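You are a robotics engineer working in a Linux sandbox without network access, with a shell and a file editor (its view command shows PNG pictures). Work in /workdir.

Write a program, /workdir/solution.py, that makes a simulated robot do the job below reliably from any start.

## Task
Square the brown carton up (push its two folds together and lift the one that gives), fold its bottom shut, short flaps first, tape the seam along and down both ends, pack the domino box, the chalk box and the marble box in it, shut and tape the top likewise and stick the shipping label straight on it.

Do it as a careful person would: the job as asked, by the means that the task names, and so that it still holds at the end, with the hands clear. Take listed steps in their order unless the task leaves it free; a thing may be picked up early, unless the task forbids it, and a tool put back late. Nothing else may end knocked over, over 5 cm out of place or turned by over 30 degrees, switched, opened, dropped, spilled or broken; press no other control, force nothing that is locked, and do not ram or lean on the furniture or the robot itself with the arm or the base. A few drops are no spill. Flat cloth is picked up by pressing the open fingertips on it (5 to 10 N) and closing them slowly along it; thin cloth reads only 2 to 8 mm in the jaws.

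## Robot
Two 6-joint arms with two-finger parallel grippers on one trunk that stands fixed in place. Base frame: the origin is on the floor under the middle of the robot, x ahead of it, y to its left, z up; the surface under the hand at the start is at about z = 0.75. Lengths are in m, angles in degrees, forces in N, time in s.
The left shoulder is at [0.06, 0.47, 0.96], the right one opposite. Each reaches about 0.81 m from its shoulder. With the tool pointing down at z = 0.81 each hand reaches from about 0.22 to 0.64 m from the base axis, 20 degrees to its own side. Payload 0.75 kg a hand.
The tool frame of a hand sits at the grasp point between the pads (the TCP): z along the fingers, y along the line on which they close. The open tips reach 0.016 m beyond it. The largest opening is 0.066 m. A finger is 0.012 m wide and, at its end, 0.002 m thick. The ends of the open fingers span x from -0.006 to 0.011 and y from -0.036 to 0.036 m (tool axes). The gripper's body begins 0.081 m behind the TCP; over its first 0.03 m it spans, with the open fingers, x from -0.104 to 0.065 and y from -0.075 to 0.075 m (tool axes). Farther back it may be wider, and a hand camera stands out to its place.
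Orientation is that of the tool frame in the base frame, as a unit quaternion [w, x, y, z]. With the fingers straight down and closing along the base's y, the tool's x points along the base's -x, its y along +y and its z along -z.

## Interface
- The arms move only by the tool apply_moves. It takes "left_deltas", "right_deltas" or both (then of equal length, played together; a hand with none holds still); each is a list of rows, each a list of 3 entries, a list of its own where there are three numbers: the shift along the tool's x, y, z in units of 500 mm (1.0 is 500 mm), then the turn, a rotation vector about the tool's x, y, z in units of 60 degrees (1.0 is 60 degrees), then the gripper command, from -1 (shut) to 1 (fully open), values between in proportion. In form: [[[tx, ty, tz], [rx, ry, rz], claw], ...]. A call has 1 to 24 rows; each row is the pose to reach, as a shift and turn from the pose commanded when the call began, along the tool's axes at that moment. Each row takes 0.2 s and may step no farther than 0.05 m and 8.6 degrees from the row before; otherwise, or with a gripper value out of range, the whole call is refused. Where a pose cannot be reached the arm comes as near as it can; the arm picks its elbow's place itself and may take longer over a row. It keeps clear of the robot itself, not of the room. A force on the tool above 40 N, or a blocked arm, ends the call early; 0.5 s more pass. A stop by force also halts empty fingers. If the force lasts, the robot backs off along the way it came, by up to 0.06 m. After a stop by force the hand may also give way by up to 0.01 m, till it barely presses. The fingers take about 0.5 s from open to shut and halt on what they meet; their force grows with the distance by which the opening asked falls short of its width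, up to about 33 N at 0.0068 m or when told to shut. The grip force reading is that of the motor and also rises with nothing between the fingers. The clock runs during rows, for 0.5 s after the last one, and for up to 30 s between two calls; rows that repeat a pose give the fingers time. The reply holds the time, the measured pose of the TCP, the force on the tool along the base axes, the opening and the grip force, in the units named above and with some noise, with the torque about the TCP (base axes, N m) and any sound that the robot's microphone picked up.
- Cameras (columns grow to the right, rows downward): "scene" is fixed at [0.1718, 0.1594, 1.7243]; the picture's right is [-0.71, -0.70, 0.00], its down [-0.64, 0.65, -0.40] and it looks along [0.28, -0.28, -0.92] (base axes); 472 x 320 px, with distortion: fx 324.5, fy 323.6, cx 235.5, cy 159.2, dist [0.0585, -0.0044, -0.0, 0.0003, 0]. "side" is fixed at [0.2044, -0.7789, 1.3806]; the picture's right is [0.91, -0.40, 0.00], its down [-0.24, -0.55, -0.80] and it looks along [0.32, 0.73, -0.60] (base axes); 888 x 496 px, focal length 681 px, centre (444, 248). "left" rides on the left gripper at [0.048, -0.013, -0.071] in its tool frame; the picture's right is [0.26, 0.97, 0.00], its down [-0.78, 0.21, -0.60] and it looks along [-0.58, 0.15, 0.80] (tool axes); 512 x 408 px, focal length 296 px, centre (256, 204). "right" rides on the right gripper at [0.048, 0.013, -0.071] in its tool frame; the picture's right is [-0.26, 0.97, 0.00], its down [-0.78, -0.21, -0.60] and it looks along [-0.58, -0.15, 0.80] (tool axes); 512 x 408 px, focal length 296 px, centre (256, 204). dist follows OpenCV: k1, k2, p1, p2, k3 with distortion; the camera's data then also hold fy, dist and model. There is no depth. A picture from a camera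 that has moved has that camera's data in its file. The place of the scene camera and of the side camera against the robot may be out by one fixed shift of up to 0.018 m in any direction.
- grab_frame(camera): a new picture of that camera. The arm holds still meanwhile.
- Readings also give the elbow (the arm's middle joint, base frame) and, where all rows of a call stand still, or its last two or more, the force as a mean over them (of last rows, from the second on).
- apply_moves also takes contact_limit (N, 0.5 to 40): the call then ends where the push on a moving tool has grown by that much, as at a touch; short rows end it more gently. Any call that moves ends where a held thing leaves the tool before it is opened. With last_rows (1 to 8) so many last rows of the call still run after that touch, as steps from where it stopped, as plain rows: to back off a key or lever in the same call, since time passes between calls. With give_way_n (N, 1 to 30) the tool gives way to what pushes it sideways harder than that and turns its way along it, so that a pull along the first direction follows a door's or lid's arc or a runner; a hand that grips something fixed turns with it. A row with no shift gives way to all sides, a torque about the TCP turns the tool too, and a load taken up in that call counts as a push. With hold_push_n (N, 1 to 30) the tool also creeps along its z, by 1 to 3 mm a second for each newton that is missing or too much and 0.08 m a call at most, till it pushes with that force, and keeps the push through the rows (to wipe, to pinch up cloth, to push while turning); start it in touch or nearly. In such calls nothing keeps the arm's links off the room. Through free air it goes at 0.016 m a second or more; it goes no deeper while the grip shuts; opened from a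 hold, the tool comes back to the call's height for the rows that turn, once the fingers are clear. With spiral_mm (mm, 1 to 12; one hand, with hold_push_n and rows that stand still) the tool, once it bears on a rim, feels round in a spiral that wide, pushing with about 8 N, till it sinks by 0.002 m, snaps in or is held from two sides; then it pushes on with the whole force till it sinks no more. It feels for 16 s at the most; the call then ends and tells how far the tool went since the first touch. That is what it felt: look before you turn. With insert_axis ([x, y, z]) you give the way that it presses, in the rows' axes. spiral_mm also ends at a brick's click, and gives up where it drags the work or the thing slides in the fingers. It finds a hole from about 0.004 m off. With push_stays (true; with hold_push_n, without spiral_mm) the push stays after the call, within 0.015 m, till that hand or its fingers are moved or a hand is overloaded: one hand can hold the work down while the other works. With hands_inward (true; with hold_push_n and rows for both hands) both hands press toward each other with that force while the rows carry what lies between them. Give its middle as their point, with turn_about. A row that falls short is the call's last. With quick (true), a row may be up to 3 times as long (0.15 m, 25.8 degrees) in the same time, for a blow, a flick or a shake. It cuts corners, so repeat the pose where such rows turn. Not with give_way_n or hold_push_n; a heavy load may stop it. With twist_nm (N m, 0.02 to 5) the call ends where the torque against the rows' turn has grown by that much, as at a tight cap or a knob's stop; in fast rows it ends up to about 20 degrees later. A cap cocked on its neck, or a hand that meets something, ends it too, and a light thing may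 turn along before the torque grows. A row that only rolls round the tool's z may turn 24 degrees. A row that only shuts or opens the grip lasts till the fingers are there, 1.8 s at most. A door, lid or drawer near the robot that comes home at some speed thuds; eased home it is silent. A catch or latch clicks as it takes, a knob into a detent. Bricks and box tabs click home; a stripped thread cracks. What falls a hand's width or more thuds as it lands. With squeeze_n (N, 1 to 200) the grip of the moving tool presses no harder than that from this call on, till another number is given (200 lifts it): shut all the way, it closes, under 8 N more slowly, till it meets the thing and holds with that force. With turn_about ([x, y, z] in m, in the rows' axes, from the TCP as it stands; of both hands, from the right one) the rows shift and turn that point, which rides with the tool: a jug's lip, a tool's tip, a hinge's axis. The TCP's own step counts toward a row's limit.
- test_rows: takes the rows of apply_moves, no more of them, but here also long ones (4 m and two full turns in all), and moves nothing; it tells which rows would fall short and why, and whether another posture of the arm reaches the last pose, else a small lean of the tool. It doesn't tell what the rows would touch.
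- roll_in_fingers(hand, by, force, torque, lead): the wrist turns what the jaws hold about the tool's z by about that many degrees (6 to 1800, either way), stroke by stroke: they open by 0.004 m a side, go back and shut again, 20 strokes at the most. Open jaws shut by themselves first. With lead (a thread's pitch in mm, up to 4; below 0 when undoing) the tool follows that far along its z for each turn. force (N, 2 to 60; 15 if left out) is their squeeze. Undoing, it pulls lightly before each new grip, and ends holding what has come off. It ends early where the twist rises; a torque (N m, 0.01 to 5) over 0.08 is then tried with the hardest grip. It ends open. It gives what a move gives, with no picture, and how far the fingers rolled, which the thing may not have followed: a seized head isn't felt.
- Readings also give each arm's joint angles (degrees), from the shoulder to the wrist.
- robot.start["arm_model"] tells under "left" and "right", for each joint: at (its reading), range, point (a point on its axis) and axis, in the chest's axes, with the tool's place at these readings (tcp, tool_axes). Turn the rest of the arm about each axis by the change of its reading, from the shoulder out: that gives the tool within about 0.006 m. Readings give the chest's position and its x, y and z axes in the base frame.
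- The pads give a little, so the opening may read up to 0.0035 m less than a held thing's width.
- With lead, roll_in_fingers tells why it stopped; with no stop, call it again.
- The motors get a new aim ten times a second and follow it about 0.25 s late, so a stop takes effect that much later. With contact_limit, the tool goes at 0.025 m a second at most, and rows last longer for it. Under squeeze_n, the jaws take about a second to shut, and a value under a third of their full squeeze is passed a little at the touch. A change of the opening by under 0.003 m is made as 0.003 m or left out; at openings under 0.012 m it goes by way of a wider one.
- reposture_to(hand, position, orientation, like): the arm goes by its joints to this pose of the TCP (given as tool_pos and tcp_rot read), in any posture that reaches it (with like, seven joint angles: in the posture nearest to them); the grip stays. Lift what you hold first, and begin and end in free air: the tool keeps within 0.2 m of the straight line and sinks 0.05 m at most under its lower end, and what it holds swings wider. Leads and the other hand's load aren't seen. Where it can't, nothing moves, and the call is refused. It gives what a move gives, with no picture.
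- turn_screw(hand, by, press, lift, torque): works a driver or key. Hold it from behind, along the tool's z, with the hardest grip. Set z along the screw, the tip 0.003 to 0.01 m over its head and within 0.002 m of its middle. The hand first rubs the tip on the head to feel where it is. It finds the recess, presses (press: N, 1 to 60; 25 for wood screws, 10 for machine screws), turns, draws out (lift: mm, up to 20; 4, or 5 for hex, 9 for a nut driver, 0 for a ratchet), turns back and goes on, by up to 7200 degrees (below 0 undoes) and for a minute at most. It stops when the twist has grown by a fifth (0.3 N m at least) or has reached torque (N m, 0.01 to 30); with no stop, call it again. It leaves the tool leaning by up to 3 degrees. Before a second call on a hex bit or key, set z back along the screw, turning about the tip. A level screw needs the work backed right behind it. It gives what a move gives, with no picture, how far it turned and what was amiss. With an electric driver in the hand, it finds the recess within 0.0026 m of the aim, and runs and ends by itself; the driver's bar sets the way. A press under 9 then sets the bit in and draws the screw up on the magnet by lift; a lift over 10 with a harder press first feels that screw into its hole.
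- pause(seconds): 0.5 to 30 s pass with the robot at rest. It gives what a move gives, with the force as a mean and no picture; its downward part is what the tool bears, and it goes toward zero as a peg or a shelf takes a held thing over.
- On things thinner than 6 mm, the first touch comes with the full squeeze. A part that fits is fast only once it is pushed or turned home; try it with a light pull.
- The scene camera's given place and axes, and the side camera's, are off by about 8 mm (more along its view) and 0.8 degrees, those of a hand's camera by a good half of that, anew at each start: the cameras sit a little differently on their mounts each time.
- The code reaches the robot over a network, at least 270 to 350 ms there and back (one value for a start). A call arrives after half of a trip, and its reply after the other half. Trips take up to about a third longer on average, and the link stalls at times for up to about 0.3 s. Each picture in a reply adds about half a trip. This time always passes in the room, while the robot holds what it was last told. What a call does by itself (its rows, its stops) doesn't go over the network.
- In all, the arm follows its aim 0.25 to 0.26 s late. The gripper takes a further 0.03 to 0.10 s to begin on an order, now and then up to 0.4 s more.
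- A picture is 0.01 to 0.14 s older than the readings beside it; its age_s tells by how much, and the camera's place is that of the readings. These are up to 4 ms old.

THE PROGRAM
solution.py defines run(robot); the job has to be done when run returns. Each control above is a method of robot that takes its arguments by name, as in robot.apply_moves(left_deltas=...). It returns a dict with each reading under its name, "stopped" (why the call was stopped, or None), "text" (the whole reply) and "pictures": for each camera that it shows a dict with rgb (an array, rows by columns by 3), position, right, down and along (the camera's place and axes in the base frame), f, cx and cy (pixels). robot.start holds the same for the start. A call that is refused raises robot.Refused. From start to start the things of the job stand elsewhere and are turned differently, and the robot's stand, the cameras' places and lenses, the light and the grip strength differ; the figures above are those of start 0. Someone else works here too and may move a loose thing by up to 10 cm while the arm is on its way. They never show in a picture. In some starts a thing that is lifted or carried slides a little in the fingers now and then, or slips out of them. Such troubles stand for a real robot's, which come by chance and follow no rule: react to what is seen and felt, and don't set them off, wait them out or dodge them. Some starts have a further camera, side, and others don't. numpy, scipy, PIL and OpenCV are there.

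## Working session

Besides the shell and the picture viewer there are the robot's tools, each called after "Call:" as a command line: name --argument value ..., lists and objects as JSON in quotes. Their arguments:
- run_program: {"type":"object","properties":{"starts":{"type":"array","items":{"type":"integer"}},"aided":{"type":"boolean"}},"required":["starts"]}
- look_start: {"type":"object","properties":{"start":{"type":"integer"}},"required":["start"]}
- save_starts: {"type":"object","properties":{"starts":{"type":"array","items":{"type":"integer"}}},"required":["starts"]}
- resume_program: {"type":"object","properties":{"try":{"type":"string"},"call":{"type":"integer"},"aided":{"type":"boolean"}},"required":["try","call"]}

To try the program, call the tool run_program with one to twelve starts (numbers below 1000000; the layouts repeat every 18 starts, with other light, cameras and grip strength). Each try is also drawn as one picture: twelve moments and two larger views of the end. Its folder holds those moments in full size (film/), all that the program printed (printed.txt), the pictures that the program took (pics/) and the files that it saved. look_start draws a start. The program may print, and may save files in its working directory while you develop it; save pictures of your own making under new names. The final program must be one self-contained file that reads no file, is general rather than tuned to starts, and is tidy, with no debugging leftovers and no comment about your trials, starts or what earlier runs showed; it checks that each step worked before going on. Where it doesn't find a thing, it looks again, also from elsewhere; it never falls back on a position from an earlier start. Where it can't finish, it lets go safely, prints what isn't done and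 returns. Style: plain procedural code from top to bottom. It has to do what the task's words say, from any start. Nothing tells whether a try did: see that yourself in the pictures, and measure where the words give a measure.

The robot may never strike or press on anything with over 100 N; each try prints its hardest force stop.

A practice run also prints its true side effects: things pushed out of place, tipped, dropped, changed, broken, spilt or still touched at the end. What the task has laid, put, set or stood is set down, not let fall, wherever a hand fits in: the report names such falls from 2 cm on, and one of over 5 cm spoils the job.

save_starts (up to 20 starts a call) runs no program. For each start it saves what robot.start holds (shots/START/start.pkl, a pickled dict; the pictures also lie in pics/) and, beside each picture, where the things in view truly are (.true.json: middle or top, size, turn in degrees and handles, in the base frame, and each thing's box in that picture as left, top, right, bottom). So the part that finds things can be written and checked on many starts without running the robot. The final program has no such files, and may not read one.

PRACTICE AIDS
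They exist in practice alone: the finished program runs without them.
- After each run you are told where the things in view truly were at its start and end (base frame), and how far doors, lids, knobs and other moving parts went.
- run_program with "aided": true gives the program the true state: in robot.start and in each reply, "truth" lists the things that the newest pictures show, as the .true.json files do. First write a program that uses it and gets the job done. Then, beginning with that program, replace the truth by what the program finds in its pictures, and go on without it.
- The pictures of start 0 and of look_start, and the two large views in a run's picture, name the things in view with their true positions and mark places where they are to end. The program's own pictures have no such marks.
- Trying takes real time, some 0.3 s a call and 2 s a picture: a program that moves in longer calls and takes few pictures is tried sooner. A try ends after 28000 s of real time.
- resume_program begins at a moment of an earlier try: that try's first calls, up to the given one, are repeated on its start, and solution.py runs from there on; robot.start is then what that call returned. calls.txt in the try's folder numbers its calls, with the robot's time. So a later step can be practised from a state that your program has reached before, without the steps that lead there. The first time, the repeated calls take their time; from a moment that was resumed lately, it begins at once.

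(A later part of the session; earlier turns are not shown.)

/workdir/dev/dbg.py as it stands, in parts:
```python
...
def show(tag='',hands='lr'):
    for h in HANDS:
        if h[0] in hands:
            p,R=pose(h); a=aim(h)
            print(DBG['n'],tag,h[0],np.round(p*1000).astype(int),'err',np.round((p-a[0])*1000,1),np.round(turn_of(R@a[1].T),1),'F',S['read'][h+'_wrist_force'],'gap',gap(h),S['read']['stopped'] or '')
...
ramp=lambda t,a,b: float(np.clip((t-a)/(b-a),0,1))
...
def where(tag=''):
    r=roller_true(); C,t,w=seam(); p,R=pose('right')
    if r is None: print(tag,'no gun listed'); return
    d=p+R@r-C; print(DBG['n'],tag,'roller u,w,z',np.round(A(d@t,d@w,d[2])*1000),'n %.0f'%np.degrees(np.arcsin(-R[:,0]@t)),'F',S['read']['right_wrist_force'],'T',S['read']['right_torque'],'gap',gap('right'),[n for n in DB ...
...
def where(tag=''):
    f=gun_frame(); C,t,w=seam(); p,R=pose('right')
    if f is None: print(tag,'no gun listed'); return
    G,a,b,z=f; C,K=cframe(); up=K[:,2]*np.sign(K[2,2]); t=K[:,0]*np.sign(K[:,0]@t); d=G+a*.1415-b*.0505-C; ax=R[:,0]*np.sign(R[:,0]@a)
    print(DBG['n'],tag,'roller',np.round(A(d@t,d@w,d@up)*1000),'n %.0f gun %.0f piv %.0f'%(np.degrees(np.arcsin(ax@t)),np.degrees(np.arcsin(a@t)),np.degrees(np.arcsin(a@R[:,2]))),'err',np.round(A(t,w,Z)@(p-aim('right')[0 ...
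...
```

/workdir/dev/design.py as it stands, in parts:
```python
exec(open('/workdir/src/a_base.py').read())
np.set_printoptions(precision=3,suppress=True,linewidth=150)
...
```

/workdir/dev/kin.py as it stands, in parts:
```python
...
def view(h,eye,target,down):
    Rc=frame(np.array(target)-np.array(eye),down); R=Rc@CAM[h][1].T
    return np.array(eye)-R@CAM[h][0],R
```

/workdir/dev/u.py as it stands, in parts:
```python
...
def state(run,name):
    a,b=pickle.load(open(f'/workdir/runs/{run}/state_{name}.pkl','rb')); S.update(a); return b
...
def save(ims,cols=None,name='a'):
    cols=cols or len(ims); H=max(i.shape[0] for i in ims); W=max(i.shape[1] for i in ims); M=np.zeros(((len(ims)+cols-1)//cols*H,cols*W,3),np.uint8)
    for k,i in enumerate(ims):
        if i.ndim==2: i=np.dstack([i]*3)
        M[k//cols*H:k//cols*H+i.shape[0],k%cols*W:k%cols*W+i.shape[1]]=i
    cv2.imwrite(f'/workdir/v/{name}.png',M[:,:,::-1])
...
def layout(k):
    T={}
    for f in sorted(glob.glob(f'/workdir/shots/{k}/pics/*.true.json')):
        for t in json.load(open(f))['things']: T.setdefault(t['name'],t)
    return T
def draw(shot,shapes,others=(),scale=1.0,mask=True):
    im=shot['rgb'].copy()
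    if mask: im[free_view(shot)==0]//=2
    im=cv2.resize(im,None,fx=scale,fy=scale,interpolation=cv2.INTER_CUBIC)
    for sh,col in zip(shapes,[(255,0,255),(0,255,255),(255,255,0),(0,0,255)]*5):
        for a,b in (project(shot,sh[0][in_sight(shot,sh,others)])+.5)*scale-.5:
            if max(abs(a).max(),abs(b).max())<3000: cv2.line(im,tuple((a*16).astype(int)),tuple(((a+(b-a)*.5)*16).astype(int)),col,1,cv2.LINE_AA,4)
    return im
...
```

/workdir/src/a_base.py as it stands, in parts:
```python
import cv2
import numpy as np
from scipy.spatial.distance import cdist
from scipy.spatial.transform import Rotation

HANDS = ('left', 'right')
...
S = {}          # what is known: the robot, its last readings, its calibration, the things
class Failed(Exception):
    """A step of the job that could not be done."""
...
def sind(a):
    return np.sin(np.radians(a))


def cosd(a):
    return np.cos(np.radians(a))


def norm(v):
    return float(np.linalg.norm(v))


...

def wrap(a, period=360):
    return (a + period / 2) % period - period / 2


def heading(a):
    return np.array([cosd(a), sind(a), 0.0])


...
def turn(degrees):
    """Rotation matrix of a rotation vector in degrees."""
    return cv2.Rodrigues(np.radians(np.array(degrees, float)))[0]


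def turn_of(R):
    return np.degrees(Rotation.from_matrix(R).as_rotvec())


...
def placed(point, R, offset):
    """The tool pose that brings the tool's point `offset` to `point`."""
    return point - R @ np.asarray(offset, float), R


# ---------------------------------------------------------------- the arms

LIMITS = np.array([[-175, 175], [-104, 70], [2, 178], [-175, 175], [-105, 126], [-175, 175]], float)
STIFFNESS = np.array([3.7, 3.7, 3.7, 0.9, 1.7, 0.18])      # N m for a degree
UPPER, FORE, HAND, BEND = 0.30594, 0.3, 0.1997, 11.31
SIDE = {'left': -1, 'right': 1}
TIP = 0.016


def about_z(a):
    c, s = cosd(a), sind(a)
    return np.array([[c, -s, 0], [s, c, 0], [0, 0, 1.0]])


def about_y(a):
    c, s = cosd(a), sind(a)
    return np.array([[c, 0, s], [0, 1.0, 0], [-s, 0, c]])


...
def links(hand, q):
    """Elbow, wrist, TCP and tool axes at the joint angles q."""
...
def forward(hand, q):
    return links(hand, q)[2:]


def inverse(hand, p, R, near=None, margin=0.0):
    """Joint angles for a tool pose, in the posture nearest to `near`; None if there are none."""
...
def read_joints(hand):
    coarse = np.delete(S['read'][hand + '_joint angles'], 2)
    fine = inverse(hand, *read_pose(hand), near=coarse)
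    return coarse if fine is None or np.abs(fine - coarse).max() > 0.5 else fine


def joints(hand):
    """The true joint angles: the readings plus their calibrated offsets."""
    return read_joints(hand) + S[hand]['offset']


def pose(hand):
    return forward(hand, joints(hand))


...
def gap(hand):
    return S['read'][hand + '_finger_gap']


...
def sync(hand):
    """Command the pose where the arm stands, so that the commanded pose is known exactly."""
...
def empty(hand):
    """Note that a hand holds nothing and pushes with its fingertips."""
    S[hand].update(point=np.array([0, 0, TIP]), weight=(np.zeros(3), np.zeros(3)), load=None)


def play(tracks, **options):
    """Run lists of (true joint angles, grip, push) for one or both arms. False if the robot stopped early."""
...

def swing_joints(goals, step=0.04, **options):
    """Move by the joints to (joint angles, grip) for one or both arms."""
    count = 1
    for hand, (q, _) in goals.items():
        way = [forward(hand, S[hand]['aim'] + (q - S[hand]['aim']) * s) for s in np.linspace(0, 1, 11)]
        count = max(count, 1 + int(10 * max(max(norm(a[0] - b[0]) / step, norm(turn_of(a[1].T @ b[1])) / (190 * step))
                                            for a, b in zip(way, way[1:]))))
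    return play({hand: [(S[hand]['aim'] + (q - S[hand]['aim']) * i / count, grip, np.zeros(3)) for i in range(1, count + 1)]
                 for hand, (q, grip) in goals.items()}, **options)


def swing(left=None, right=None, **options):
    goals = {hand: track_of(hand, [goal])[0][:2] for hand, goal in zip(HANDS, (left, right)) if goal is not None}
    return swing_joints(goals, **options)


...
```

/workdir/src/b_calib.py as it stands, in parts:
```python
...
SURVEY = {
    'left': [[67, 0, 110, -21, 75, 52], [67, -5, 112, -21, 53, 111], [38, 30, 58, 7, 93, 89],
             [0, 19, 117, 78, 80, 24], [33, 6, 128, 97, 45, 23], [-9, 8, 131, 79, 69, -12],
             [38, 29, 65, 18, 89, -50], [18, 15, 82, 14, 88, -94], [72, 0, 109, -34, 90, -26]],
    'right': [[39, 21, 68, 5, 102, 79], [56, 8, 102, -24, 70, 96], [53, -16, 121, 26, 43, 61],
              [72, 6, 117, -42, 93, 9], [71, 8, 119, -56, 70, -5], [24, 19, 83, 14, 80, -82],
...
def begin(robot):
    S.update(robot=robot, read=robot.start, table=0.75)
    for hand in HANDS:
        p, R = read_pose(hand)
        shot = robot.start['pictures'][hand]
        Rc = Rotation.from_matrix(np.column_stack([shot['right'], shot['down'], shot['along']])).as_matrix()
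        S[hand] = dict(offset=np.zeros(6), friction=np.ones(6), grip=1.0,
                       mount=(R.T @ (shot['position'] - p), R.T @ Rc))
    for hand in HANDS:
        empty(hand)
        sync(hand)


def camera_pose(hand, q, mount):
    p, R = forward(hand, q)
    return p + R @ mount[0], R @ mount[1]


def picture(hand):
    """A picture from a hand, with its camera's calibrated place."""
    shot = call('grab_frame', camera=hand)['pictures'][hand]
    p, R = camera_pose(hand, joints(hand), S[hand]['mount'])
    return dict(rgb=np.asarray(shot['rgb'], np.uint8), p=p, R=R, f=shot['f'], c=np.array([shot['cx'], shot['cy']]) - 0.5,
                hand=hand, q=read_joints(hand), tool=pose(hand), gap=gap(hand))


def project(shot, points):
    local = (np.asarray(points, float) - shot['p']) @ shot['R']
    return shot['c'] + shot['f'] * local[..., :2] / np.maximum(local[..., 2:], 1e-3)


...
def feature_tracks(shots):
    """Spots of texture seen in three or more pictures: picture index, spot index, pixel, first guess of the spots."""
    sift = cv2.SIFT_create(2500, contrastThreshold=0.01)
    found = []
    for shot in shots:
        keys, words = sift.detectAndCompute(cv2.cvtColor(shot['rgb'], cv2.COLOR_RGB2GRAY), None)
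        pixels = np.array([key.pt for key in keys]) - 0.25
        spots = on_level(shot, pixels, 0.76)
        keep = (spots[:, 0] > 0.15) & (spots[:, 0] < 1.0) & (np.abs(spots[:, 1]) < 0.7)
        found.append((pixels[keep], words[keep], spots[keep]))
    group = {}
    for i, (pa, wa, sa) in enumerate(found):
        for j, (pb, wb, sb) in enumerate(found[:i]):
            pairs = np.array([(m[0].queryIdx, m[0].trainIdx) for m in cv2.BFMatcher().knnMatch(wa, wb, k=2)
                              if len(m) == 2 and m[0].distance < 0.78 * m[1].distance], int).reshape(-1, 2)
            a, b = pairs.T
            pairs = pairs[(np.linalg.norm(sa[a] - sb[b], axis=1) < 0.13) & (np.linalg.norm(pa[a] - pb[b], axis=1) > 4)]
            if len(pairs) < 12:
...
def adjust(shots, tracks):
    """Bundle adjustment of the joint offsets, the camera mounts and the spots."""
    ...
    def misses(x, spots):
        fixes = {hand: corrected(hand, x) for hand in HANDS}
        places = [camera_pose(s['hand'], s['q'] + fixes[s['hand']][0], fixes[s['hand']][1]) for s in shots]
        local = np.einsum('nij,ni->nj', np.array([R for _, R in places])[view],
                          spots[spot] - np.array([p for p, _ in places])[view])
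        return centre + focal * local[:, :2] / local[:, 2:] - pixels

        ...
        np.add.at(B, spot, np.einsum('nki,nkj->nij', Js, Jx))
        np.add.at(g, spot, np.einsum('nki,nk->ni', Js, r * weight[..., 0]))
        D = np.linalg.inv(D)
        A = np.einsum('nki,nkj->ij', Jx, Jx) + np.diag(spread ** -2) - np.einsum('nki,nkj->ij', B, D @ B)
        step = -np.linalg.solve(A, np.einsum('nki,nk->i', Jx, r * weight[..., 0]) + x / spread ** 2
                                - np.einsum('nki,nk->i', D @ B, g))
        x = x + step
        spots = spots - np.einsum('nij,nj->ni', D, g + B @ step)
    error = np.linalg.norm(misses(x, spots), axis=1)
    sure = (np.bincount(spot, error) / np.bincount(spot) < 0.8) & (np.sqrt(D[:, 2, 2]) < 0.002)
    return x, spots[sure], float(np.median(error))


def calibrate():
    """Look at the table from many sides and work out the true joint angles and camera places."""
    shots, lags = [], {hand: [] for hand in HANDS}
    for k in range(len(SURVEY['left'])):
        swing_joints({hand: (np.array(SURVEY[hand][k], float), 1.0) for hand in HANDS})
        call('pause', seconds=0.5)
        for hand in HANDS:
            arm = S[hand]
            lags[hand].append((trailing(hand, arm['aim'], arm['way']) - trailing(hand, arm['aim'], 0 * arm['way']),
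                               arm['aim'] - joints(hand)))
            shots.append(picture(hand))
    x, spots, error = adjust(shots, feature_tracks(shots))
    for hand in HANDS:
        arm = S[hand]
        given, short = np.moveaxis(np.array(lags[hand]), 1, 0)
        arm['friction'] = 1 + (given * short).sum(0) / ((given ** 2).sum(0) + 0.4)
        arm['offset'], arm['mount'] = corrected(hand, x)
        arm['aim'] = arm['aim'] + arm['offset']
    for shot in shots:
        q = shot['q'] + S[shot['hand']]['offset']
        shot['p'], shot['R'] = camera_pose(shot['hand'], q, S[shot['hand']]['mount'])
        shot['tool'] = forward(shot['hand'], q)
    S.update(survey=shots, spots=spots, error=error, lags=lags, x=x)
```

View /workdir/v/a.png

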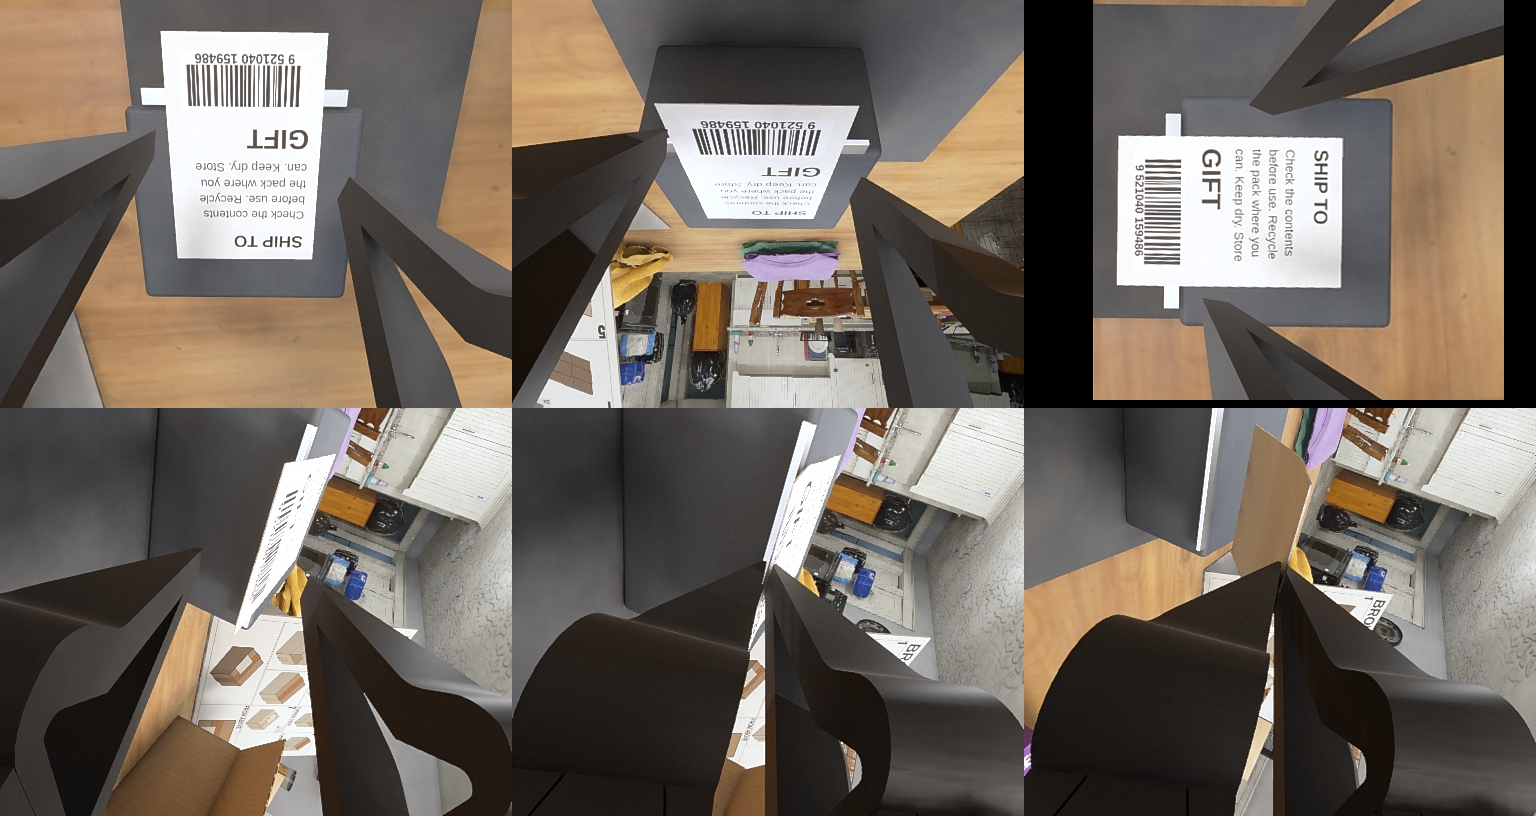

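```bash
cd /workdir && python - <<'E'
import re
p='/workdir/src/a_base.py'; s=open(p).read()
s=s.replace('''import cv2
import numpy as np
from scipy.spatial.distance import cdist
''','''import cv2
import numpy as np
from scipy.sparse.csgraph import dijkstra
from scipy.spatial.distance import cdist
''')
s=s.replace('''def wrap(a, period=360):''','''def ramp(x, a, b):
    """Goes from 0 at a to 1 at b."""
    return np.clip((x - a) / (b - a), 0, 1)


def wrap(a, period=360):''')
s=s.replace('''    return point - R @ np.asarray(offset, float), R

''','''    return point - R @ np.asarray(offset, float), R


def shifted(target, by):
    """A pose with its grip, shifted and without any push."""
    return (target[0] + by, *target[1:3])

''')
s=s.replace("SIDE = {'left': -1, 'right': 1}\n","SIDE = {'left': -1, 'right': 1}\nOTHER = {'left': 'right', 'right': 'left'}\n")
s=s[:s.index('def swing(left=None')].rstrip()+'\n'
open(p,'w').write(s)

p='/workdir/src/b_calib.py'; s=open(p).read()
s=s.replace('''    p, R = camera_pose(hand, joints(hand), S[hand]['mount'])
    return dict(rgb=np.asarray(shot['rgb'], np.uint8), p=p, R=R, f=shot['f'], c=np.array([shot['cx'], shot['cy']]) - 0.5,
                hand=hand, q=read_joints(hand), tool=pose(hand), gap=gap(hand))
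''','''    return situated(dict(rgb=np.asarray(shot['rgb'], np.uint8), f=shot['f'], c=np.array([shot['cx'], shot['cy']]) - 0.5,
                         hand=hand, q=read_joints(hand), other=read_joints(OTHER[hand]), gap=gap(hand)))


def situated(shot):
    """Add to a picture where its camera was and which parts of the robot stand in its view."""
    hand, other = shot['hand'], OTHER[shot['hand']]
    q = shot['q'] + S[hand]['offset']
    shot['p'], shot['R'] = camera_pose(hand, q, S[hand]['mount'])
    shot['tool'] = p, R = forward(hand, q)
    finger = np.vstack([FINGER, FINGER_ROOT]) + [0, shot['gap'] / 2, 0]
    elbow, wrist, p2, R2 = links(other, shot['other'] + S[other]['offset'])
    ball = 0.05 * np.vstack([np.eye(3), -np.eye(3)])
    points = p2 + gripper_points(0.05) @ R2.T
    shot['masks'] = [p + finger @ R.T, p + finger * [1, -1, 1] @ R.T, points[:2 * len(FINGER)], points[2 * len(FINGER):],
                     np.vstack([wrist + ball, elbow + ball])]
    shot['masks'] += [at + S[h]['load'] @ axes.T for h, at, axes in ((hand, p, R), (other, p2, R2)) if S[h]['load'] is not None]
    return shot
''')
s=s.replace('''    for shot in shots:
        q = shot['q'] + S[shot['hand']]['offset']
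        shot['p'], shot['R'] = camera_pose(shot['hand'], q, S[shot['hand']]['mount'])
        shot['tool'] = forward(shot['hand'], q)
    S.update(survey=shots, spots=spots, error=error, lags=lags, x=x)
''','''    return [situated(shot) for shot in shots]
''')
s=s.replace("    x, spots, error = adjust(shots, feature_tracks(shots))\n","    x = adjust(shots, feature_tracks(shots))\n")
s=s.replace('''    error = np.linalg.norm(misses(x, spots), axis=1)
    sure = (np.bincount(spot, error) / np.bincount(spot) < 0.8) & (np.sqrt(D[:, 2, 2]) < 0.002)
    return x, spots[sure], float(np.median(error))
''','''    if np.median(np.linalg.norm(misses(x, spots), axis=1)) > 1.2:
        raise Failed('the pictures do not agree, so the arms are not calibrated')
    return x
''')
s=s.replace("    S.update(robot=robot, read=robot.start, table=0.75)","    S.update(robot=robot, read=robot.start, table=0.75, things={})")
open(p,'w').write(s)
E
cat > src/c_room.py <<'E'


# ---------------------------------------------------------------- room to move

def block(centre, size, R=np.eye(3)):
    return np.array(centre, float), R, np.array(size, float) / 2


def outline(low, high, spacing=0.022):
    """Points along the edges of a box."""
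    lines = [np.linspace(a, b, int(abs(b - a) / spacing) + 2) for a, b in zip(low, high)]
    grid = np.stack(np.meshgrid(*lines, indexing='ij'), -1).reshape(-1, 3)
    return grid[((grid == np.array(low)) | (grid == np.array(high))).sum(1) >= 2]


TRUNK = [block([-0.07, 0, 0.80], [0.5, 1.4, 0.06]), block([0, 0, 1.3], [0.07, 0.07, 1.0])]
HOUSING = np.vstack([outline([-0.017, -0.075, -0.097], [0.017, 0.075, -0.078]),
                     outline([0.02, -0.03, -0.092], [0.068, 0.03, -0.068]),
                     outline([-0.104, -0.026, -0.14], [-0.035, 0.026, -0.09]),
                     outline([-0.035, -0.028, -0.24], [0.028, 0.028, -0.1], 0.035)])
FINGER = np.array([[x, y, z] for z, xs, ys in ((0.016, (-0.003, 0.008), (0.002,)), (-0.003, (-0.01, 0.013), (0, 0.01)),
                                               (-0.022, (-0.018, 0.019), (0, 0.018)), (-0.04, (-0.025, 0.025), (0.005, 0.025)),
                                               (-0.06, (-0.025, 0.025), (0.005, 0.03))) for x in xs for y in ys])
FINGER_ROOT = np.array([[-0.03, 0.0, -0.085], [-0.03, 0.05, -0.085], [0.02, 0.04, -0.05]])
PARKED = {'left': np.array([25.0, -25, 125, 0, 75, 20]), 'right': np.array([25.0, -25, 125, 0, 75, 20])}


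def gripper_points(width):
    finger = FINGER + [0, width / 2, 0]
    return np.vstack([finger, finger * [1, -1, 1], HOUSING])


def body(hand, q, grip=None):
    """Points on a hand, its forearm and what it holds, with a radius for each."""
    elbow, wrist, p, R = links(hand, q)
    points = gripper_points(gap(hand) if grip is None else (grip + 1) * 0.033)
    points = p + (points if S[hand]['load'] is None else np.vstack([points, S[hand]['load']])) @ R.T
    return np.vstack([points, np.linspace(wrist, elbow, 9)]), np.r_[np.zeros(len(points)), np.full(9, 0.045)]


def room(*without):
    """The blocks of everything known to stand around."""
    boxes = TRUNK + [block([0.7, 0, S['table'] - 0.05], [1.2, 2, 0.1])] * ('table' not in without)
    return boxes + [box for name in S['things'] if name not in without for box in shape_at(name)[1]]


def clearance(solid, boxes):
    """The smallest distance of a body from the blocks; below zero where it is in one."""
    centres, axes, halves = map(np.array, zip(*boxes))
    d = np.abs((solid[0] - centres[:, None]) @ axes) - halves[:, None]
    return float((np.linalg.norm(np.maximum(d, 0), axis=-1) + np.minimum(d.max(-1), 0) - solid[1]).min())


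def apart(a, b):
    return float((cdist(a[0], b[0]) - a[1][:, None] - b[1]).min())


def joint_way(hand, poses, first):
    """Joint angles along the poses, beginning in the posture nearest to `first`; None where there is no such way."""
    way, q = [], first
    for target in poses:
        q = inverse(hand, target[0], target[1], near=q, margin=4)
        if q is None or (way and np.abs(q - way[-1]).max() > 110):
            return None
        way.append(q)
    return np.array(way)


def ease(way):
    """Degrees that a way keeps from the joints' ends and from a straight wrist or elbow."""
    return float(min((way - LIMITS[:, 0]).min(), (LIMITS[:, 1] - way).min(), np.abs(way[:, 4]).min() - 12,
                     way[:, 2].min() - 25))


def postures(hand, poses):
    """The ways along the poses with the wrist bent either way."""
    ways = {bend: joint_way(hand, poses, np.array([0, 0, 0, 0, 900 * bend, 0])) for bend in (1, -1)}
    return [way for bend, way in ways.items() if way is not None and (bend * way[:, 4] > 12).all()]


def effort(a, b):
    """About the seconds that it takes from one set of joint angles to another."""
    return np.linalg.norm((a - b) * [1.4, 1.4, 1.2, 0.7, 0.9, 0.7], axis=-1) / 40


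def rate(hand, poses, boxes, wanted=0.02):
    """The best posture for a list of poses: what speaks against it (infinite if it cannot be done), and its joint angles."""
    best = np.inf, None
    for way in postures(hand, poses):
        free = min(clearance(body(hand, q, target[2] if len(target) > 2 else None), boxes) for q, target in zip(way, poses))
        cost = (4 * ramp(ease(way), 16, -8) ** 2 + 6 * max(0, 1 - free / wanted) ** 2 + 0.04 * effort(way[0], S[hand]['aim'])
                + 0.2 * (way[0, 4] * S[hand]['aim'][4] < 0))
        if free > 0 and cost < best[0]:
            best = cost, way
    return best


def choose(hand, options, poses_of, boxes, wanted=0.02):
    """Out of (cost, option) pairs the option whose poses suit the arm best, with its joint angles."""
    best = np.inf, None, None
    for price, option in sorted(options, key=lambda pair: pair[0]):
        if price < best[0]:
            cost, way = rate(hand, poses_of(option), boxes, wanted)
            best = min(best, (price + cost, option, way), key=lambda entry: entry[0])
    if best[2] is None:
        raise Failed(f'the {hand} arm has no room or no reach')
    return best[1:]


def route(hand, goal, grip, without):
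    """Joint angles to pass on a free way to the goal; None if there is none. The wrist flips only by itself."""
    start, boxes, other = S[hand]['aim'], room(*without), body(OTHER[hand], joints(OTHER[hand]))

    def free(q):
        solid = body(hand, q, grip)
        return min(clearance(solid, boxes), apart(solid, other) - 0.01)

    def passable(a, b):
        return all(free(q) > min(0.03, *(room_there + 0.05 * effort(q, end) for end, room_there in ends)) - 0.004
                   for q in np.linspace(a, b, int(effort(a, b) * 14) + 2))

    ends, nodes, flips = [(q, free(q)) for q in (start, goal)], [start, goal], []
    if start[4] * goal[4] > 0 and passable(start, goal):
        return [goal]
    for q in (start, goal):
        p, R = forward(hand, q)
        nodes += [inverse(hand, p + by * far, R, q, 6) for by in (Z, -R[:, 2], Z - R[:, 2]) for far in (0.05, 0.11)]
    nodes = nodes[:2] + [q for q in nodes[2:] if q is not None and abs(q[4]) > 16]
    random = np.random.default_rng(0)
    for k in range(500):
        q = start + (goal - start) * random.uniform() + random.normal([0, -15, 5, 0, 0, 0], 12 + k / 15)
        q = np.clip(q, LIMITS[:, 0] + 12, LIMITS[:, 1] - 12)
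        q[4] = 18 if start[4] * goal[4] < 0 and k % 2 else q[4]
        if len(nodes) < 120 and abs(q[4]) >= 18 and q[2] > 35 and free(q) > 0.04:
            flips += [len(nodes)] * (q[4] == 18)
            nodes += [q, q * [1, 1, 1, 1, -1, 1]] if q[4] == 18 else [q]
    nodes = np.array(nodes)
    cost = np.where(nodes[:, None, 4] * nodes[:, 4] > 0, effort(nodes[:, None], nodes) + 0.3, 0)
    for k in flips:
        cost[k, k + 1] = cost[k + 1, k] = 1
    passed = set()
    for _ in range(600):
        before, path = dijkstra(cost, indices=0, return_predecessors=True)[1], [1]
        if before[1] < 0:
            return None
        while path[0]:
            path.insert(0, before[path[0]])
        for a, b in zip(path, path[1:]):
            if (a, b) not in passed and not passable(nodes[a], nodes[b]):
                cost[a, b] = cost[b, a] = 0
                break
            passed.add((a, b))
        else:
            return list(nodes[path[1:]])


def travel(hand, goal, grip=None, without=(), step=0.04):
    """Take an arm to the joint angles `goal`, clear of everything known."""
    for _ in range(3):
        way = route(hand, goal, grip, without)
        if way is None:
            raise Failed(f'the {hand} arm finds no free way')
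        if swing_joints(hand, way, grip, step) and np.abs(joints(hand) - goal).max() < 12:
            return
        sync(hand)
    raise Failed(f'the {hand} arm is held up on its way')


def park(hand):
    travel(hand, PARKED[hand])


def make_room(hand, way):
    """Park the other arm if it stands near the way of this one."""
    other = body(OTHER[hand], joints(OTHER[hand]))
    if min(apart(body(hand, q), other) for q in way) < 0.05:
        park(OTHER[hand])
E
python - <<'E'
p='/workdir/src/a_base.py'; s=open(p).read()
s=s[:s.index('def swing_joints')]+'''def joint_track(hand, way, grip, step):
    """Rows that lead by the joints through a list of joint angles."""
    track, grip = [], S[hand]['grip'] if grip is None else grip
    for a, b in zip([S[hand]['aim'], *way], way):
        poses = [forward(hand, q) for q in np.linspace(a, b, 11)]
        count = 10 * max(max(norm(m[0] - n[0]) / step, norm(turn_of(m[1].T @ n[1])) / (190 * step))
                         for m, n in zip(poses, poses[1:]))
        count = int(max(count, np.abs(b - a).max() / 12)) + 1
        track += [(q, grip, np.zeros(3)) for q in np.linspace(a, b, count + 1)[1:]]
    return track


def swing_joints(hand, way, grip=None, step=0.04):
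    return play({hand: joint_track(hand, way, grip, step)})
'''
open(p,'w').write(s)
p='/workdir/src/b_calib.py'; s=open(p).read()
s=s.replace("swing_joints({hand: (np.array(SURVEY[hand][k], float), 1.0) for hand in HANDS})","play({hand: joint_track(hand, [np.array(SURVEY[hand][k], float)], 1.0, 0.04) for hand in HANDS})")
open(p,'w').write(s)
E
sed -n 1,12p src/b_calib.py >/dev/null; python - <<'E'
exec(open('/workdir/dev/u.py').read())
for h in HANDS: print(forward(h,PARKED[h]))
E
```

```text
(array([0.2779, 0.3684, 1.0062]), array([[-0.993 ,  0.0883,  0.079 ],
       [ 0.0856,  0.9956, -0.0368],
       [-0.0819, -0.0298, -0.9962]]))
(array([ 0.2779, -0.3684,  1.0062]), array([[-0.993 , -0.0883,  0.079 ],
       [-0.0856,  0.9956,  0.0368],
       [-0.0819,  0.0298, -0.9962]]))
```

```bash
cd /workdir && cat > src/d_vision.py <<'E'


# ---------------------------------------------------------------- fitting shapes to pictures

def line_edges(*corners, piece=0.02):
    """A chain of straight lines cut into short pieces: an array of (start, end)."""
    chains = [np.linspace(a, b, int(norm(np.subtract(b, a)) / piece + 0.7) + 1) for a, b in zip(corners, corners[1:])]
    return np.concatenate([np.stack([chain[:-1], chain[1:]], 1) for chain in chains])


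def ring_edges(centre, radius, count):
    points = centre + radius * np.array([heading(a) for a in np.linspace(0, 360, count + 1)])
    return np.stack([points[:-1], points[1:]], 1)


def block_edges(box):
    centre, R, half = box
    pieces = []
    for k in range(3):
        line = np.linspace(-half[k], half[k], int(half[k] * 100 + 0.63) + 1)[:, None] * R[:, k]
        for i, j in ((1, 1), (1, -1), (-1, 1), (-1, -1)):
            points = centre + line + i * half[k - 1] * R[:, k - 1] + j * half[k - 2] * R[:, k - 2]
            pieces.append(np.stack([points[:-1], points[1:]], 1))
    return np.concatenate(pieces)


def shape_of(blocks):
    """A shape is an array of edge pieces with a list of the blocks that fill it."""
    return np.concatenate([block_edges(box) for box in blocks]), list(blocks)


def moved(shape, p, R):
    return p + shape[0] @ R.T, [(p + R @ centre, R @ axes, half) for centre, axes, half in shape[1]]


def hidden(eye, points, blocks):
    """Which points are hidden from the eye by the blocks."""
    out = np.zeros(len(points), bool)
    for centre, R, half in blocks:
        start, way = (eye - centre) @ R, (points - eye) @ R + 1e-9
        a, b = (0.0004 - half - start) / way, (half - 0.0004 - start) / way
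        near, far = np.minimum(a, b).max(1), np.maximum(a, b).min(1)
        out |= (near < far) & (near < 1) & (far > 0)
    return out


def free_view(shot):
    """The pixels of a picture that show neither the hand's own fingers, nor the other arm, nor a load."""
    if 'free' not in shot:
        free = np.zeros(shot['rgb'].shape[:2], np.uint8)
        free[3:-3, 3:-3] = 1
        for points in shot['masks']:
            points = points[(points - shot['p']) @ shot['R'][:, 2] > 0.008]
            if len(points) > 2:
                hull = cv2.convexHull(np.clip(project(shot, points), -3000, 3000).astype(np.int32))
                cv2.fillConvexPoly(free, hull, 0)
                cv2.polylines(free, [hull], True, 0, 16)
        shot['free'] = free
    return shot['free']


def slopes(shot, blur):
    """The colour steps across the picture's columns and rows, as relative changes."""
    level = np.log(shot['rgb'].astype(np.float32) + 25)
    level = cv2.GaussianBlur(level + 1.5 * (level - level.mean(2, keepdims=True)), (0, 0), blur)
    return [cv2.Sobel(level, cv2.CV_32F, *way, ksize=1) * 1.25 * (blur + 0.5) for way in ((1, 0), (0, 1))]


def sample(image, pixels):
    flat = pixels.reshape(-1, 2).astype(np.float32)
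    padded = np.resize(flat, (len(flat) // 1000 + 1, 1000, 2))
    values = cv2.remap(image, padded, None, cv2.INTER_LINEAR).reshape(padded.size // 2, -1)
    return values[:len(flat)].reshape(pixels.shape[:-1] + (-1,))


def edge_strength(shot, steps, ends, samples=4, most=1.0):
    """How clearly each piece with these ends (..., 2, 2) lies on an edge of the picture, and how much it counts."""
    along = ends[..., 1, :] - ends[..., 0, :]
    length = np.linalg.norm(along, axis=-1) + 1e-6
    pixels = ends[..., :1, :] + (np.arange(samples)[:, None] + 0.5) / samples * along[..., None, :]
    right, down = (sample(image, pixels).mean(-2) for image in steps)
    step = np.linalg.norm(right * along[..., 1:] - down * along[..., :1], axis=-1) / length
    seen = sample(free_view(shot), pixels).min((-1, -2)) * np.minimum(length / 10, 1)
    return (np.log1p(np.minimum(step, most) / 0.03) - 0.7) * seen, seen


def in_sight(shot, shape, others=()):
    middle = shape[0].mean(1)
    return ~hidden(shot['p'], middle, [*shape[1], *others]) & ((middle - shot['p']) @ shot['R'][:, 2] > 0.03)


def best_shots(shots, shape, count):
    """The pictures that show most of a shape."""
    def shown(shot):
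        ends = project(shot, shape[0][in_sight(shot, shape)])
        return (sample(free_view(shot), ends).min((1, 2)) * np.linalg.norm(ends[:, 1] - ends[:, 0], axis=1) ** 0.5).sum()
    return sorted(shots, key=shown, reverse=True)[:count] if len(shots) > count else shots


def distinct(found, keep):
    """The best few places out of (score, x, y, yaw) that differ from each other."""
    best = []
    for _, x, y, yaw in sorted(found, reverse=True):
        if len(best) < keep and all(np.hypot(x - b[0], y - b[1]) > 0.02 or abs(wrap(yaw - b[2])) > 14 for b in best):
            best.append((x, y, yaw))
    return best


def edge_places(shots, model, guess, yaws, reach, keep):
    """The likeliest (x, y, yaw) of a model within `reach` of a guess, going by its edges."""
    line = np.arange(-reach, reach + 0.001, 0.008)
    grid = np.stack(np.meshgrid(line, line, [0], indexing='ij'), -1).reshape(-1, 3)
    steps, found = [slopes(shot, 3.5) for shot in shots], []
    for yaw in yaws:
        shape, score = model(np.r_[guess[:3], yaw, guess[4:]]), np.zeros(len(grid))
        for shot, step in zip(shots, steps):
            seen = in_sight(shot, shape)
            pieces = shape[0][seen][::1 + seen.sum() // 90]
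            if len(pieces):
                ends = project(shot, grid[:, None, None] + pieces).astype(np.float32)
                score += edge_strength(shot, step, ends, 1, 0.25)[0].sum(1) * seen.sum() / len(pieces)
        found += [(score[k], *(guess[:2] + grid[k, :2]), yaw) for k in np.argsort(-score)[:12]]
    return distinct(found, keep)


def coloured(shot, hue):
    """How well each pixel agrees with a hue in degrees, or with white for None."""
    tone, depth, light = np.moveaxis(cv2.cvtColor(shot['rgb'].astype(np.float32) / 255, cv2.COLOR_RGB2HSV), 2, 0)
    if hue is None:
        return ramp(depth, 0.22, 0.12) * ramp(light, 0.55, 0.7)
    width = 20 if abs(wrap(hue - 20)) < 30 else 32
    return ramp(np.abs(wrap(tone - hue)), width, width / 2) * ramp(depth, 0.12, 0.22) * ramp(light, 0.1, 0.2)


CELL = 0.004
CELLS = np.stack(np.meshgrid(np.arange(0.1, 0.9, CELL), np.arange(-0.85, 0.65, CELL), indexing='ij'), -1)


def colour_map(shots, hue, z):
    """How well each cell of the level z agrees with a hue, over the pictures that show it."""
    points = np.dstack([CELLS, np.full(CELLS.shape[:2], z)])
    total, count = np.zeros(CELLS.shape[:2]), np.full(CELLS.shape[:2], 0.2)
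    for shot in shots:
        pixels = project(shot, points)
        seen = sample(free_view(shot), pixels)[..., 0] * ((points - shot['p']) @ shot['R'][:, 2] > 0.03)
        total, count = total + seen * sample(coloured(shot, hue), pixels)[..., 0], count + seen
    return total / count


def colour_places(shots, hue, z, patches, yaws, keep):
    """The likeliest (x, y, yaw) of a thing whose top at the level z has patches (x, y, length, width) of a hue."""
    picture_of, found = colour_map(shots, hue, z), []
    line = np.arange(-45, 46) * CELL
    around = np.stack(np.meshgrid(line, line, indexing='ij'), -1)
    for yaw in yaws:
        local = around @ about_z(yaw)[:2, :2]
        outside = np.min([(np.abs(local - patch[:2]) - np.divide(patch[2:], 2)).max(-1) for patch in patches], 0)
        inner, rim = outside < 0, (outside > 0.008) & (outside < 0.025)
        score = cv2.filter2D(picture_of, -1, inner / inner.sum() - rim / rim.sum(), borderType=cv2.BORDER_CONSTANT)
        peaks = (score > 0.12) & (score == cv2.dilate(score, np.ones((9, 9), np.uint8)))
        found += [(value, *cell, yaw) for value, cell in zip(score[peaks], CELLS[peaks])]
    return distinct(found, keep)


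def refine(shots, model, guess, steps, others=(), blurs=(3, 1.6, 1.2, 0.9)):
    """Adjust the parameters of a model that have a step, till its edges lie on the pictures' edges.

    Gives the parameters, the edges' mean strength and their total strength."""
    x, steps = np.array(guess, float), np.diag(steps)[np.nonzero(steps)]
    random, size = np.random.default_rng(0), len(steps)
    for blur in blurs:
        shape, offsets, tables, weights, rates = model(x), np.arange(-15, 16) * blur * 0.4, [], [], []
        changed = np.array([model(x + step)[0].mean(1) for step in steps])
        for shot in shots:
            seen = in_sight(shot, shape, others)
            ends = project(shot, shape[0][seen])
            normal = (ends[:, 1] - ends[:, 0])[:, ::-1] * [1, -1]
            normal /= np.linalg.norm(normal, axis=1)[:, None] + 1e-9
            table, weight = edge_strength(shot, slopes(shot, blur), ends[:, None] + offsets[:, None, None] * normal[:, None, None])
            rate_of = ((project(shot, changed[:, seen]) - project(shot, shape[0][seen].mean(1))) * normal).sum(-1)
            used = weight[:, 15] > 0
            tables, weights, rates = tables + [table[used]], weights + [weight[used, 15]], rates + [rate_of[:, used]]
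        table, rates, change = np.vstack(tables), np.hstack(rates) / (blur * 0.4), np.zeros(size)
        for spread in blur * 0.9 * 0.75 ** np.arange(14):
            picked = random.uniform(size=(24 * size, size)) < 3 / size
            trials = change + spread * np.vstack([np.zeros(size), picked * random.normal(0, 1, picked.shape)])
            at = np.clip(15 + trials @ rates, 0, 29.999)
            row, low = np.arange(len(table)), at.astype(int)
            total = (table[row, low] * (1 + low - at) + table[row, low + 1] * (at - low)).sum(1)
            best = np.argmax(total - 0.02 * (trials ** 2).sum(1))
            change = trials[best]
        x = x + change @ steps
    return x, float(total[best] / max(np.hstack(weights).sum(), 12)), float(total[best])
E
cat > src/e_things.py <<'E'


# ---------------------------------------------------------------- the things of the job

BOARD = 0.006       # the thickness of the boards that things lie on
WOOD = 32           # the hue of the table and of card
ITEMS = {'domino box': (0.14, 0.05, 0.034), 'chalk box': (0.09, 0.054, 0.028), 'marble box': (0.055, 0.055, 0.045)}
LABEL = np.array([0.057, 0.038, 0.075])         # half its length, half its width, its height on the feeder
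ROLL, ROLLER, HANDLE = np.array([0.037, 0.009, 0.029]), np.array([0.141, -0.051, 0.029]), np.array([-0.09, -0.0165, 0.029])


def rectangle(x0, x1, y0, y1, z):
    return line_edges((x0, y0, z), (x1, y0, z), (x1, y1, z), (x0, y1, z), (x0, y0, z))


SHAPES = {name: shape_of([block(Z * size[2] / 2, size)]) for name, size in ITEMS.items()}
SHAPES['label'] = (np.concatenate([rectangle(-LABEL[0], LABEL[0], -LABEL[1], LABEL[1], LABEL[2]),
                                   rectangle(-0.024, 0.082, -0.057, 0.057, 0.073)[::2]]
                                  + [line_edges((x, y * 0.039, 0.074), (x, y * 0.049, 0.074))
                                     for x in (-0.0325, -0.025) for y in (1, -1)]),
                   [block([0.03, 0, 0.0365], [0.106, 0.116, 0.073]), block([-0.028, 0, 0.072], [0.058, 0.076, 0.002])])
SHAPES['gun'] = (np.concatenate([block_edges(block(HANDLE, [0.13, 0.0215, 0.027])), ring_edges(ROLL + Z * 0.023, 0.0545, 24),
                                 ring_edges(ROLL + Z * 0.023, 0.038, 20), ring_edges(ROLLER + Z * 0.023, 0.013, 8)]),
                 [block(HANDLE, [0.13, 0.0215, 0.027]), block(ROLLER - Z * 0.004, [0.026, 0.026, 0.05])]
                 + [block(ROLL - Z * 0.004, [0.1, 0.042, 0.05], about_z(a)) for a in (0, 45, 90, 135)])
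SHAPES['stand'] = shape_of([block(about_y(30) @ [0.002, 0, 0.1535], [0.004, 0.425, 0.307], about_y(30))])
TOPS = {        # hue, height, patches of that hue, the turns that look different
    'domino box': (124, 0.034, [(0, 0, 0.14, 0.05)], range(0, 180, 10)),
    'chalk box': (214, 0.028, [(0, 0, 0.09, 0.054)], range(0, 180, 10)),
    'marble box': (272, 0.045, [(0, 0, 0.055, 0.055)], range(0, 90, 15)),
    'label': (None, LABEL[2], [(0, 0, 0.114, 0.076)], range(0, 360, 10)),
    'gun': (0, 0.047, [(-0.09, -0.0165, 0.13, 0.024), (0.037, 0.009, 0.066, 0.066)], range(0, 360, 8))}

# A thing's place is (x, y, z, yaw). The carton's goes on: pitch, roll, the angle between its walls, and the
# angles of its flaps (near, far, left, right; upper end first), counted inward from straight.
YAW, PITCH, TILT, SHEAR, NEAR, FAR, LEFT, RIGHT = range(3, 11)
LONG, WIDE, HIGH, FLAP, CARD = 0.11, 0.075, 0.0505, 0.075, 0.0035        # the first three are halves


def carton_axes(x):
    return about_z(x[YAW]) @ about_y(x[PITCH]) @ turn(X * x[TILT])


def carton_blocks(x):
    """Four walls and eight flaps about the carton's middle, with x along the long walls and z along the folds."""
    side = heading(180 - x[SHEAR])
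    out = np.cross(side, Z)
    walls, flaps = [], []
    for end in (1, -1):
        for middle, normal, half, high in ((-X * LONG, -out, WIDE, HIGH - CARD), (X * LONG, out, WIDE, HIGH - CARD),
                                           (side * WIDE, Y, LONG, HIGH), (-side * WIDE, -Y, LONG, HIGH)):
            middle, along, angle = middle + normal * CARD / 2, np.cross(Z, normal), x[NEAR + len(flaps)]
            way = end * Z * cosd(angle) - normal * sind(angle)
            flaps.append(block(middle + end * Z * high + way * FLAP / 2, [CARD, 2 * half - 0.003, FLAP],
                               np.column_stack([np.cross(along, way), along, way])))
            walls.append(block(middle, [CARD, 2 * half, 2 * high], np.column_stack([normal, along, Z])))
    return walls[:4] + flaps


def model_of(name):
    """The function that gives a thing's shape from its place."""
    if name == 'carton':
        return lambda x: moved(shape_of(carton_blocks(x)), x[:3], carton_axes(x))
    return lambda x: moved(SHAPES[name], x[:3], about_z(x[YAW]))


def shape_at(name):
    return model_of(name)(S['things'][name])


def others_than(name):
    return [box for other in S['things'] if other != name for box in shape_at(other)[1]]


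def best_fit(name, shots, guesses, steps):
    """The fit with most edge strength from several guesses: place, mean strength, total strength."""
    model, others = model_of(name), others_than(name)
    fits = [refine(best_shots(shots, model(guess), 6), model, guess, steps, others, (3, 1.6)) for guess in guesses]
    if not fits:
        return None, 0, 0
    x = max(fits, key=lambda fit: fit[1] * fit[2])[0]
    return refine(best_shots(shots, model(x), 6), model, x, steps, others, (1.6, 1.2, 0.9))


def locate(name, shots):
    """Find a box, the label or the gun in pictures. True, with its place noted, if it is there."""
    hue, top, patches, yaws = TOPS[name]
    z = S['things'][name][2] if name in S['things'] else S['table'] + BOARD
    guesses = [np.array([x, y, z, yaw]) for x, y, yaw in colour_places(shots, hue, z + top, patches, yaws, 4)]
    x, strength, total = best_fit(name, shots, guesses, [0.001, 0.001, 0.0005, 0.8])
    if strength > 1.9 and total > 30:
        S['things'][name] = x
        return True
    return False


def survey():
    """Calibrate, and find what the pictures for that show."""
    shots = calibrate()
    S['table'] += float(np.median([S['things'][name][2] - BOARD - S['table'] for name in TOPS if locate(name, shots)] or [0]))
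    bare = cv2.morphologyEx((colour_map(shots, WOOD, S['table']) > 0.4).astype(np.uint8), cv2.MORPH_CLOSE, np.ones((3, 3)))
    S['bare'] = cv2.distanceTransform(bare, cv2.DIST_L2, 3) * CELL
    flat = np.r_[0.42, -0.18, S['table'] + 0.006, 90, 0, 90, 2, np.zeros(8)]
    for name, guess, yaws, steps in (('stand', np.array([0.7, -0.15, S['table'], 0]), (-8, 0, 8), [0.001, 0.001, 0, 0.4]),
                                     ('carton', flat, range(48, 136, 6), [0.001, 0.001, 0, 0.3] + [0] * 11)):
        model = model_of(name)
        places = edge_places(best_shots(shots, model(guess), 5), model, guess, yaws, 0.18, 5)
        x, strength, _ = best_fit(name, shots, [np.r_[x, y, guess[2], yaw, guess[4:]] for x, y, yaw in places], steps)
        print(name, x[:4], strength, _)
        if strength > 0.8:
            S['things'][name] = x
E
cat > /tmp/t1.py <<'E'
exec(open('/workdir/dev/u.py').read())
import time
ims=[]
for k in (1,7,0):
    b=state(f'009_start{k}','cal'); S['things']={}; S['table']=.75
    for h in HANDS: empty(h)
    sv=S['survey']
    for i,s in enumerate(sv): s['other']=sv[i^1]['q']; situated(s)
    calibrate=lambda: sv
    _bf=best_fit
    t0=time.time(); survey(); print('time',time.time()-t0,S['table'])
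    T=layout(k); T.update(b['T'])
    for n,x in S['things'].items():
        t=T.get({'gun':'red tape gun','label':'shipping label','carton':'brown carton'}.get(n,n)); print('  ',n,x[:4],refine(best_shots(sv,shape_at(n),6),model_of(n),x,[1e-5]+[0]*(len(x)-1),others_than(n),(.9,))[1:],t and (t['centre'],t['yaw']))
    ims+=[draw(sv[i],[shape_at(n) for n in S['things']]) for i in(9,10)]+[np.clip(S['bare']*3000,0,255).astype(np.uint8)[::-1,::-1]]
save(ims,3)
E
time python /tmp/t1.py
```

```text
Traceback (most recent call last):
  File "/tmp/t1.py", line 11, in <module>
    t0=time.time(); survey(); print('time',time.time()-t0,S['table'])
                    ~~~~~~^^
  File "<string>", line 100, in survey
  File "<string>", line 90, in locate
  File "<string>", line 78, in best_fit
  File "<string>", line 97, in best_shots
  File "<string>", line 96, in shown
  File "<string>", line 73, in sample
ValueError: cannot reshape array of size 0 into shape (0,2,newaxis)

real	0m1.281s
user	0m0.912s
sys	0m0.256s
```

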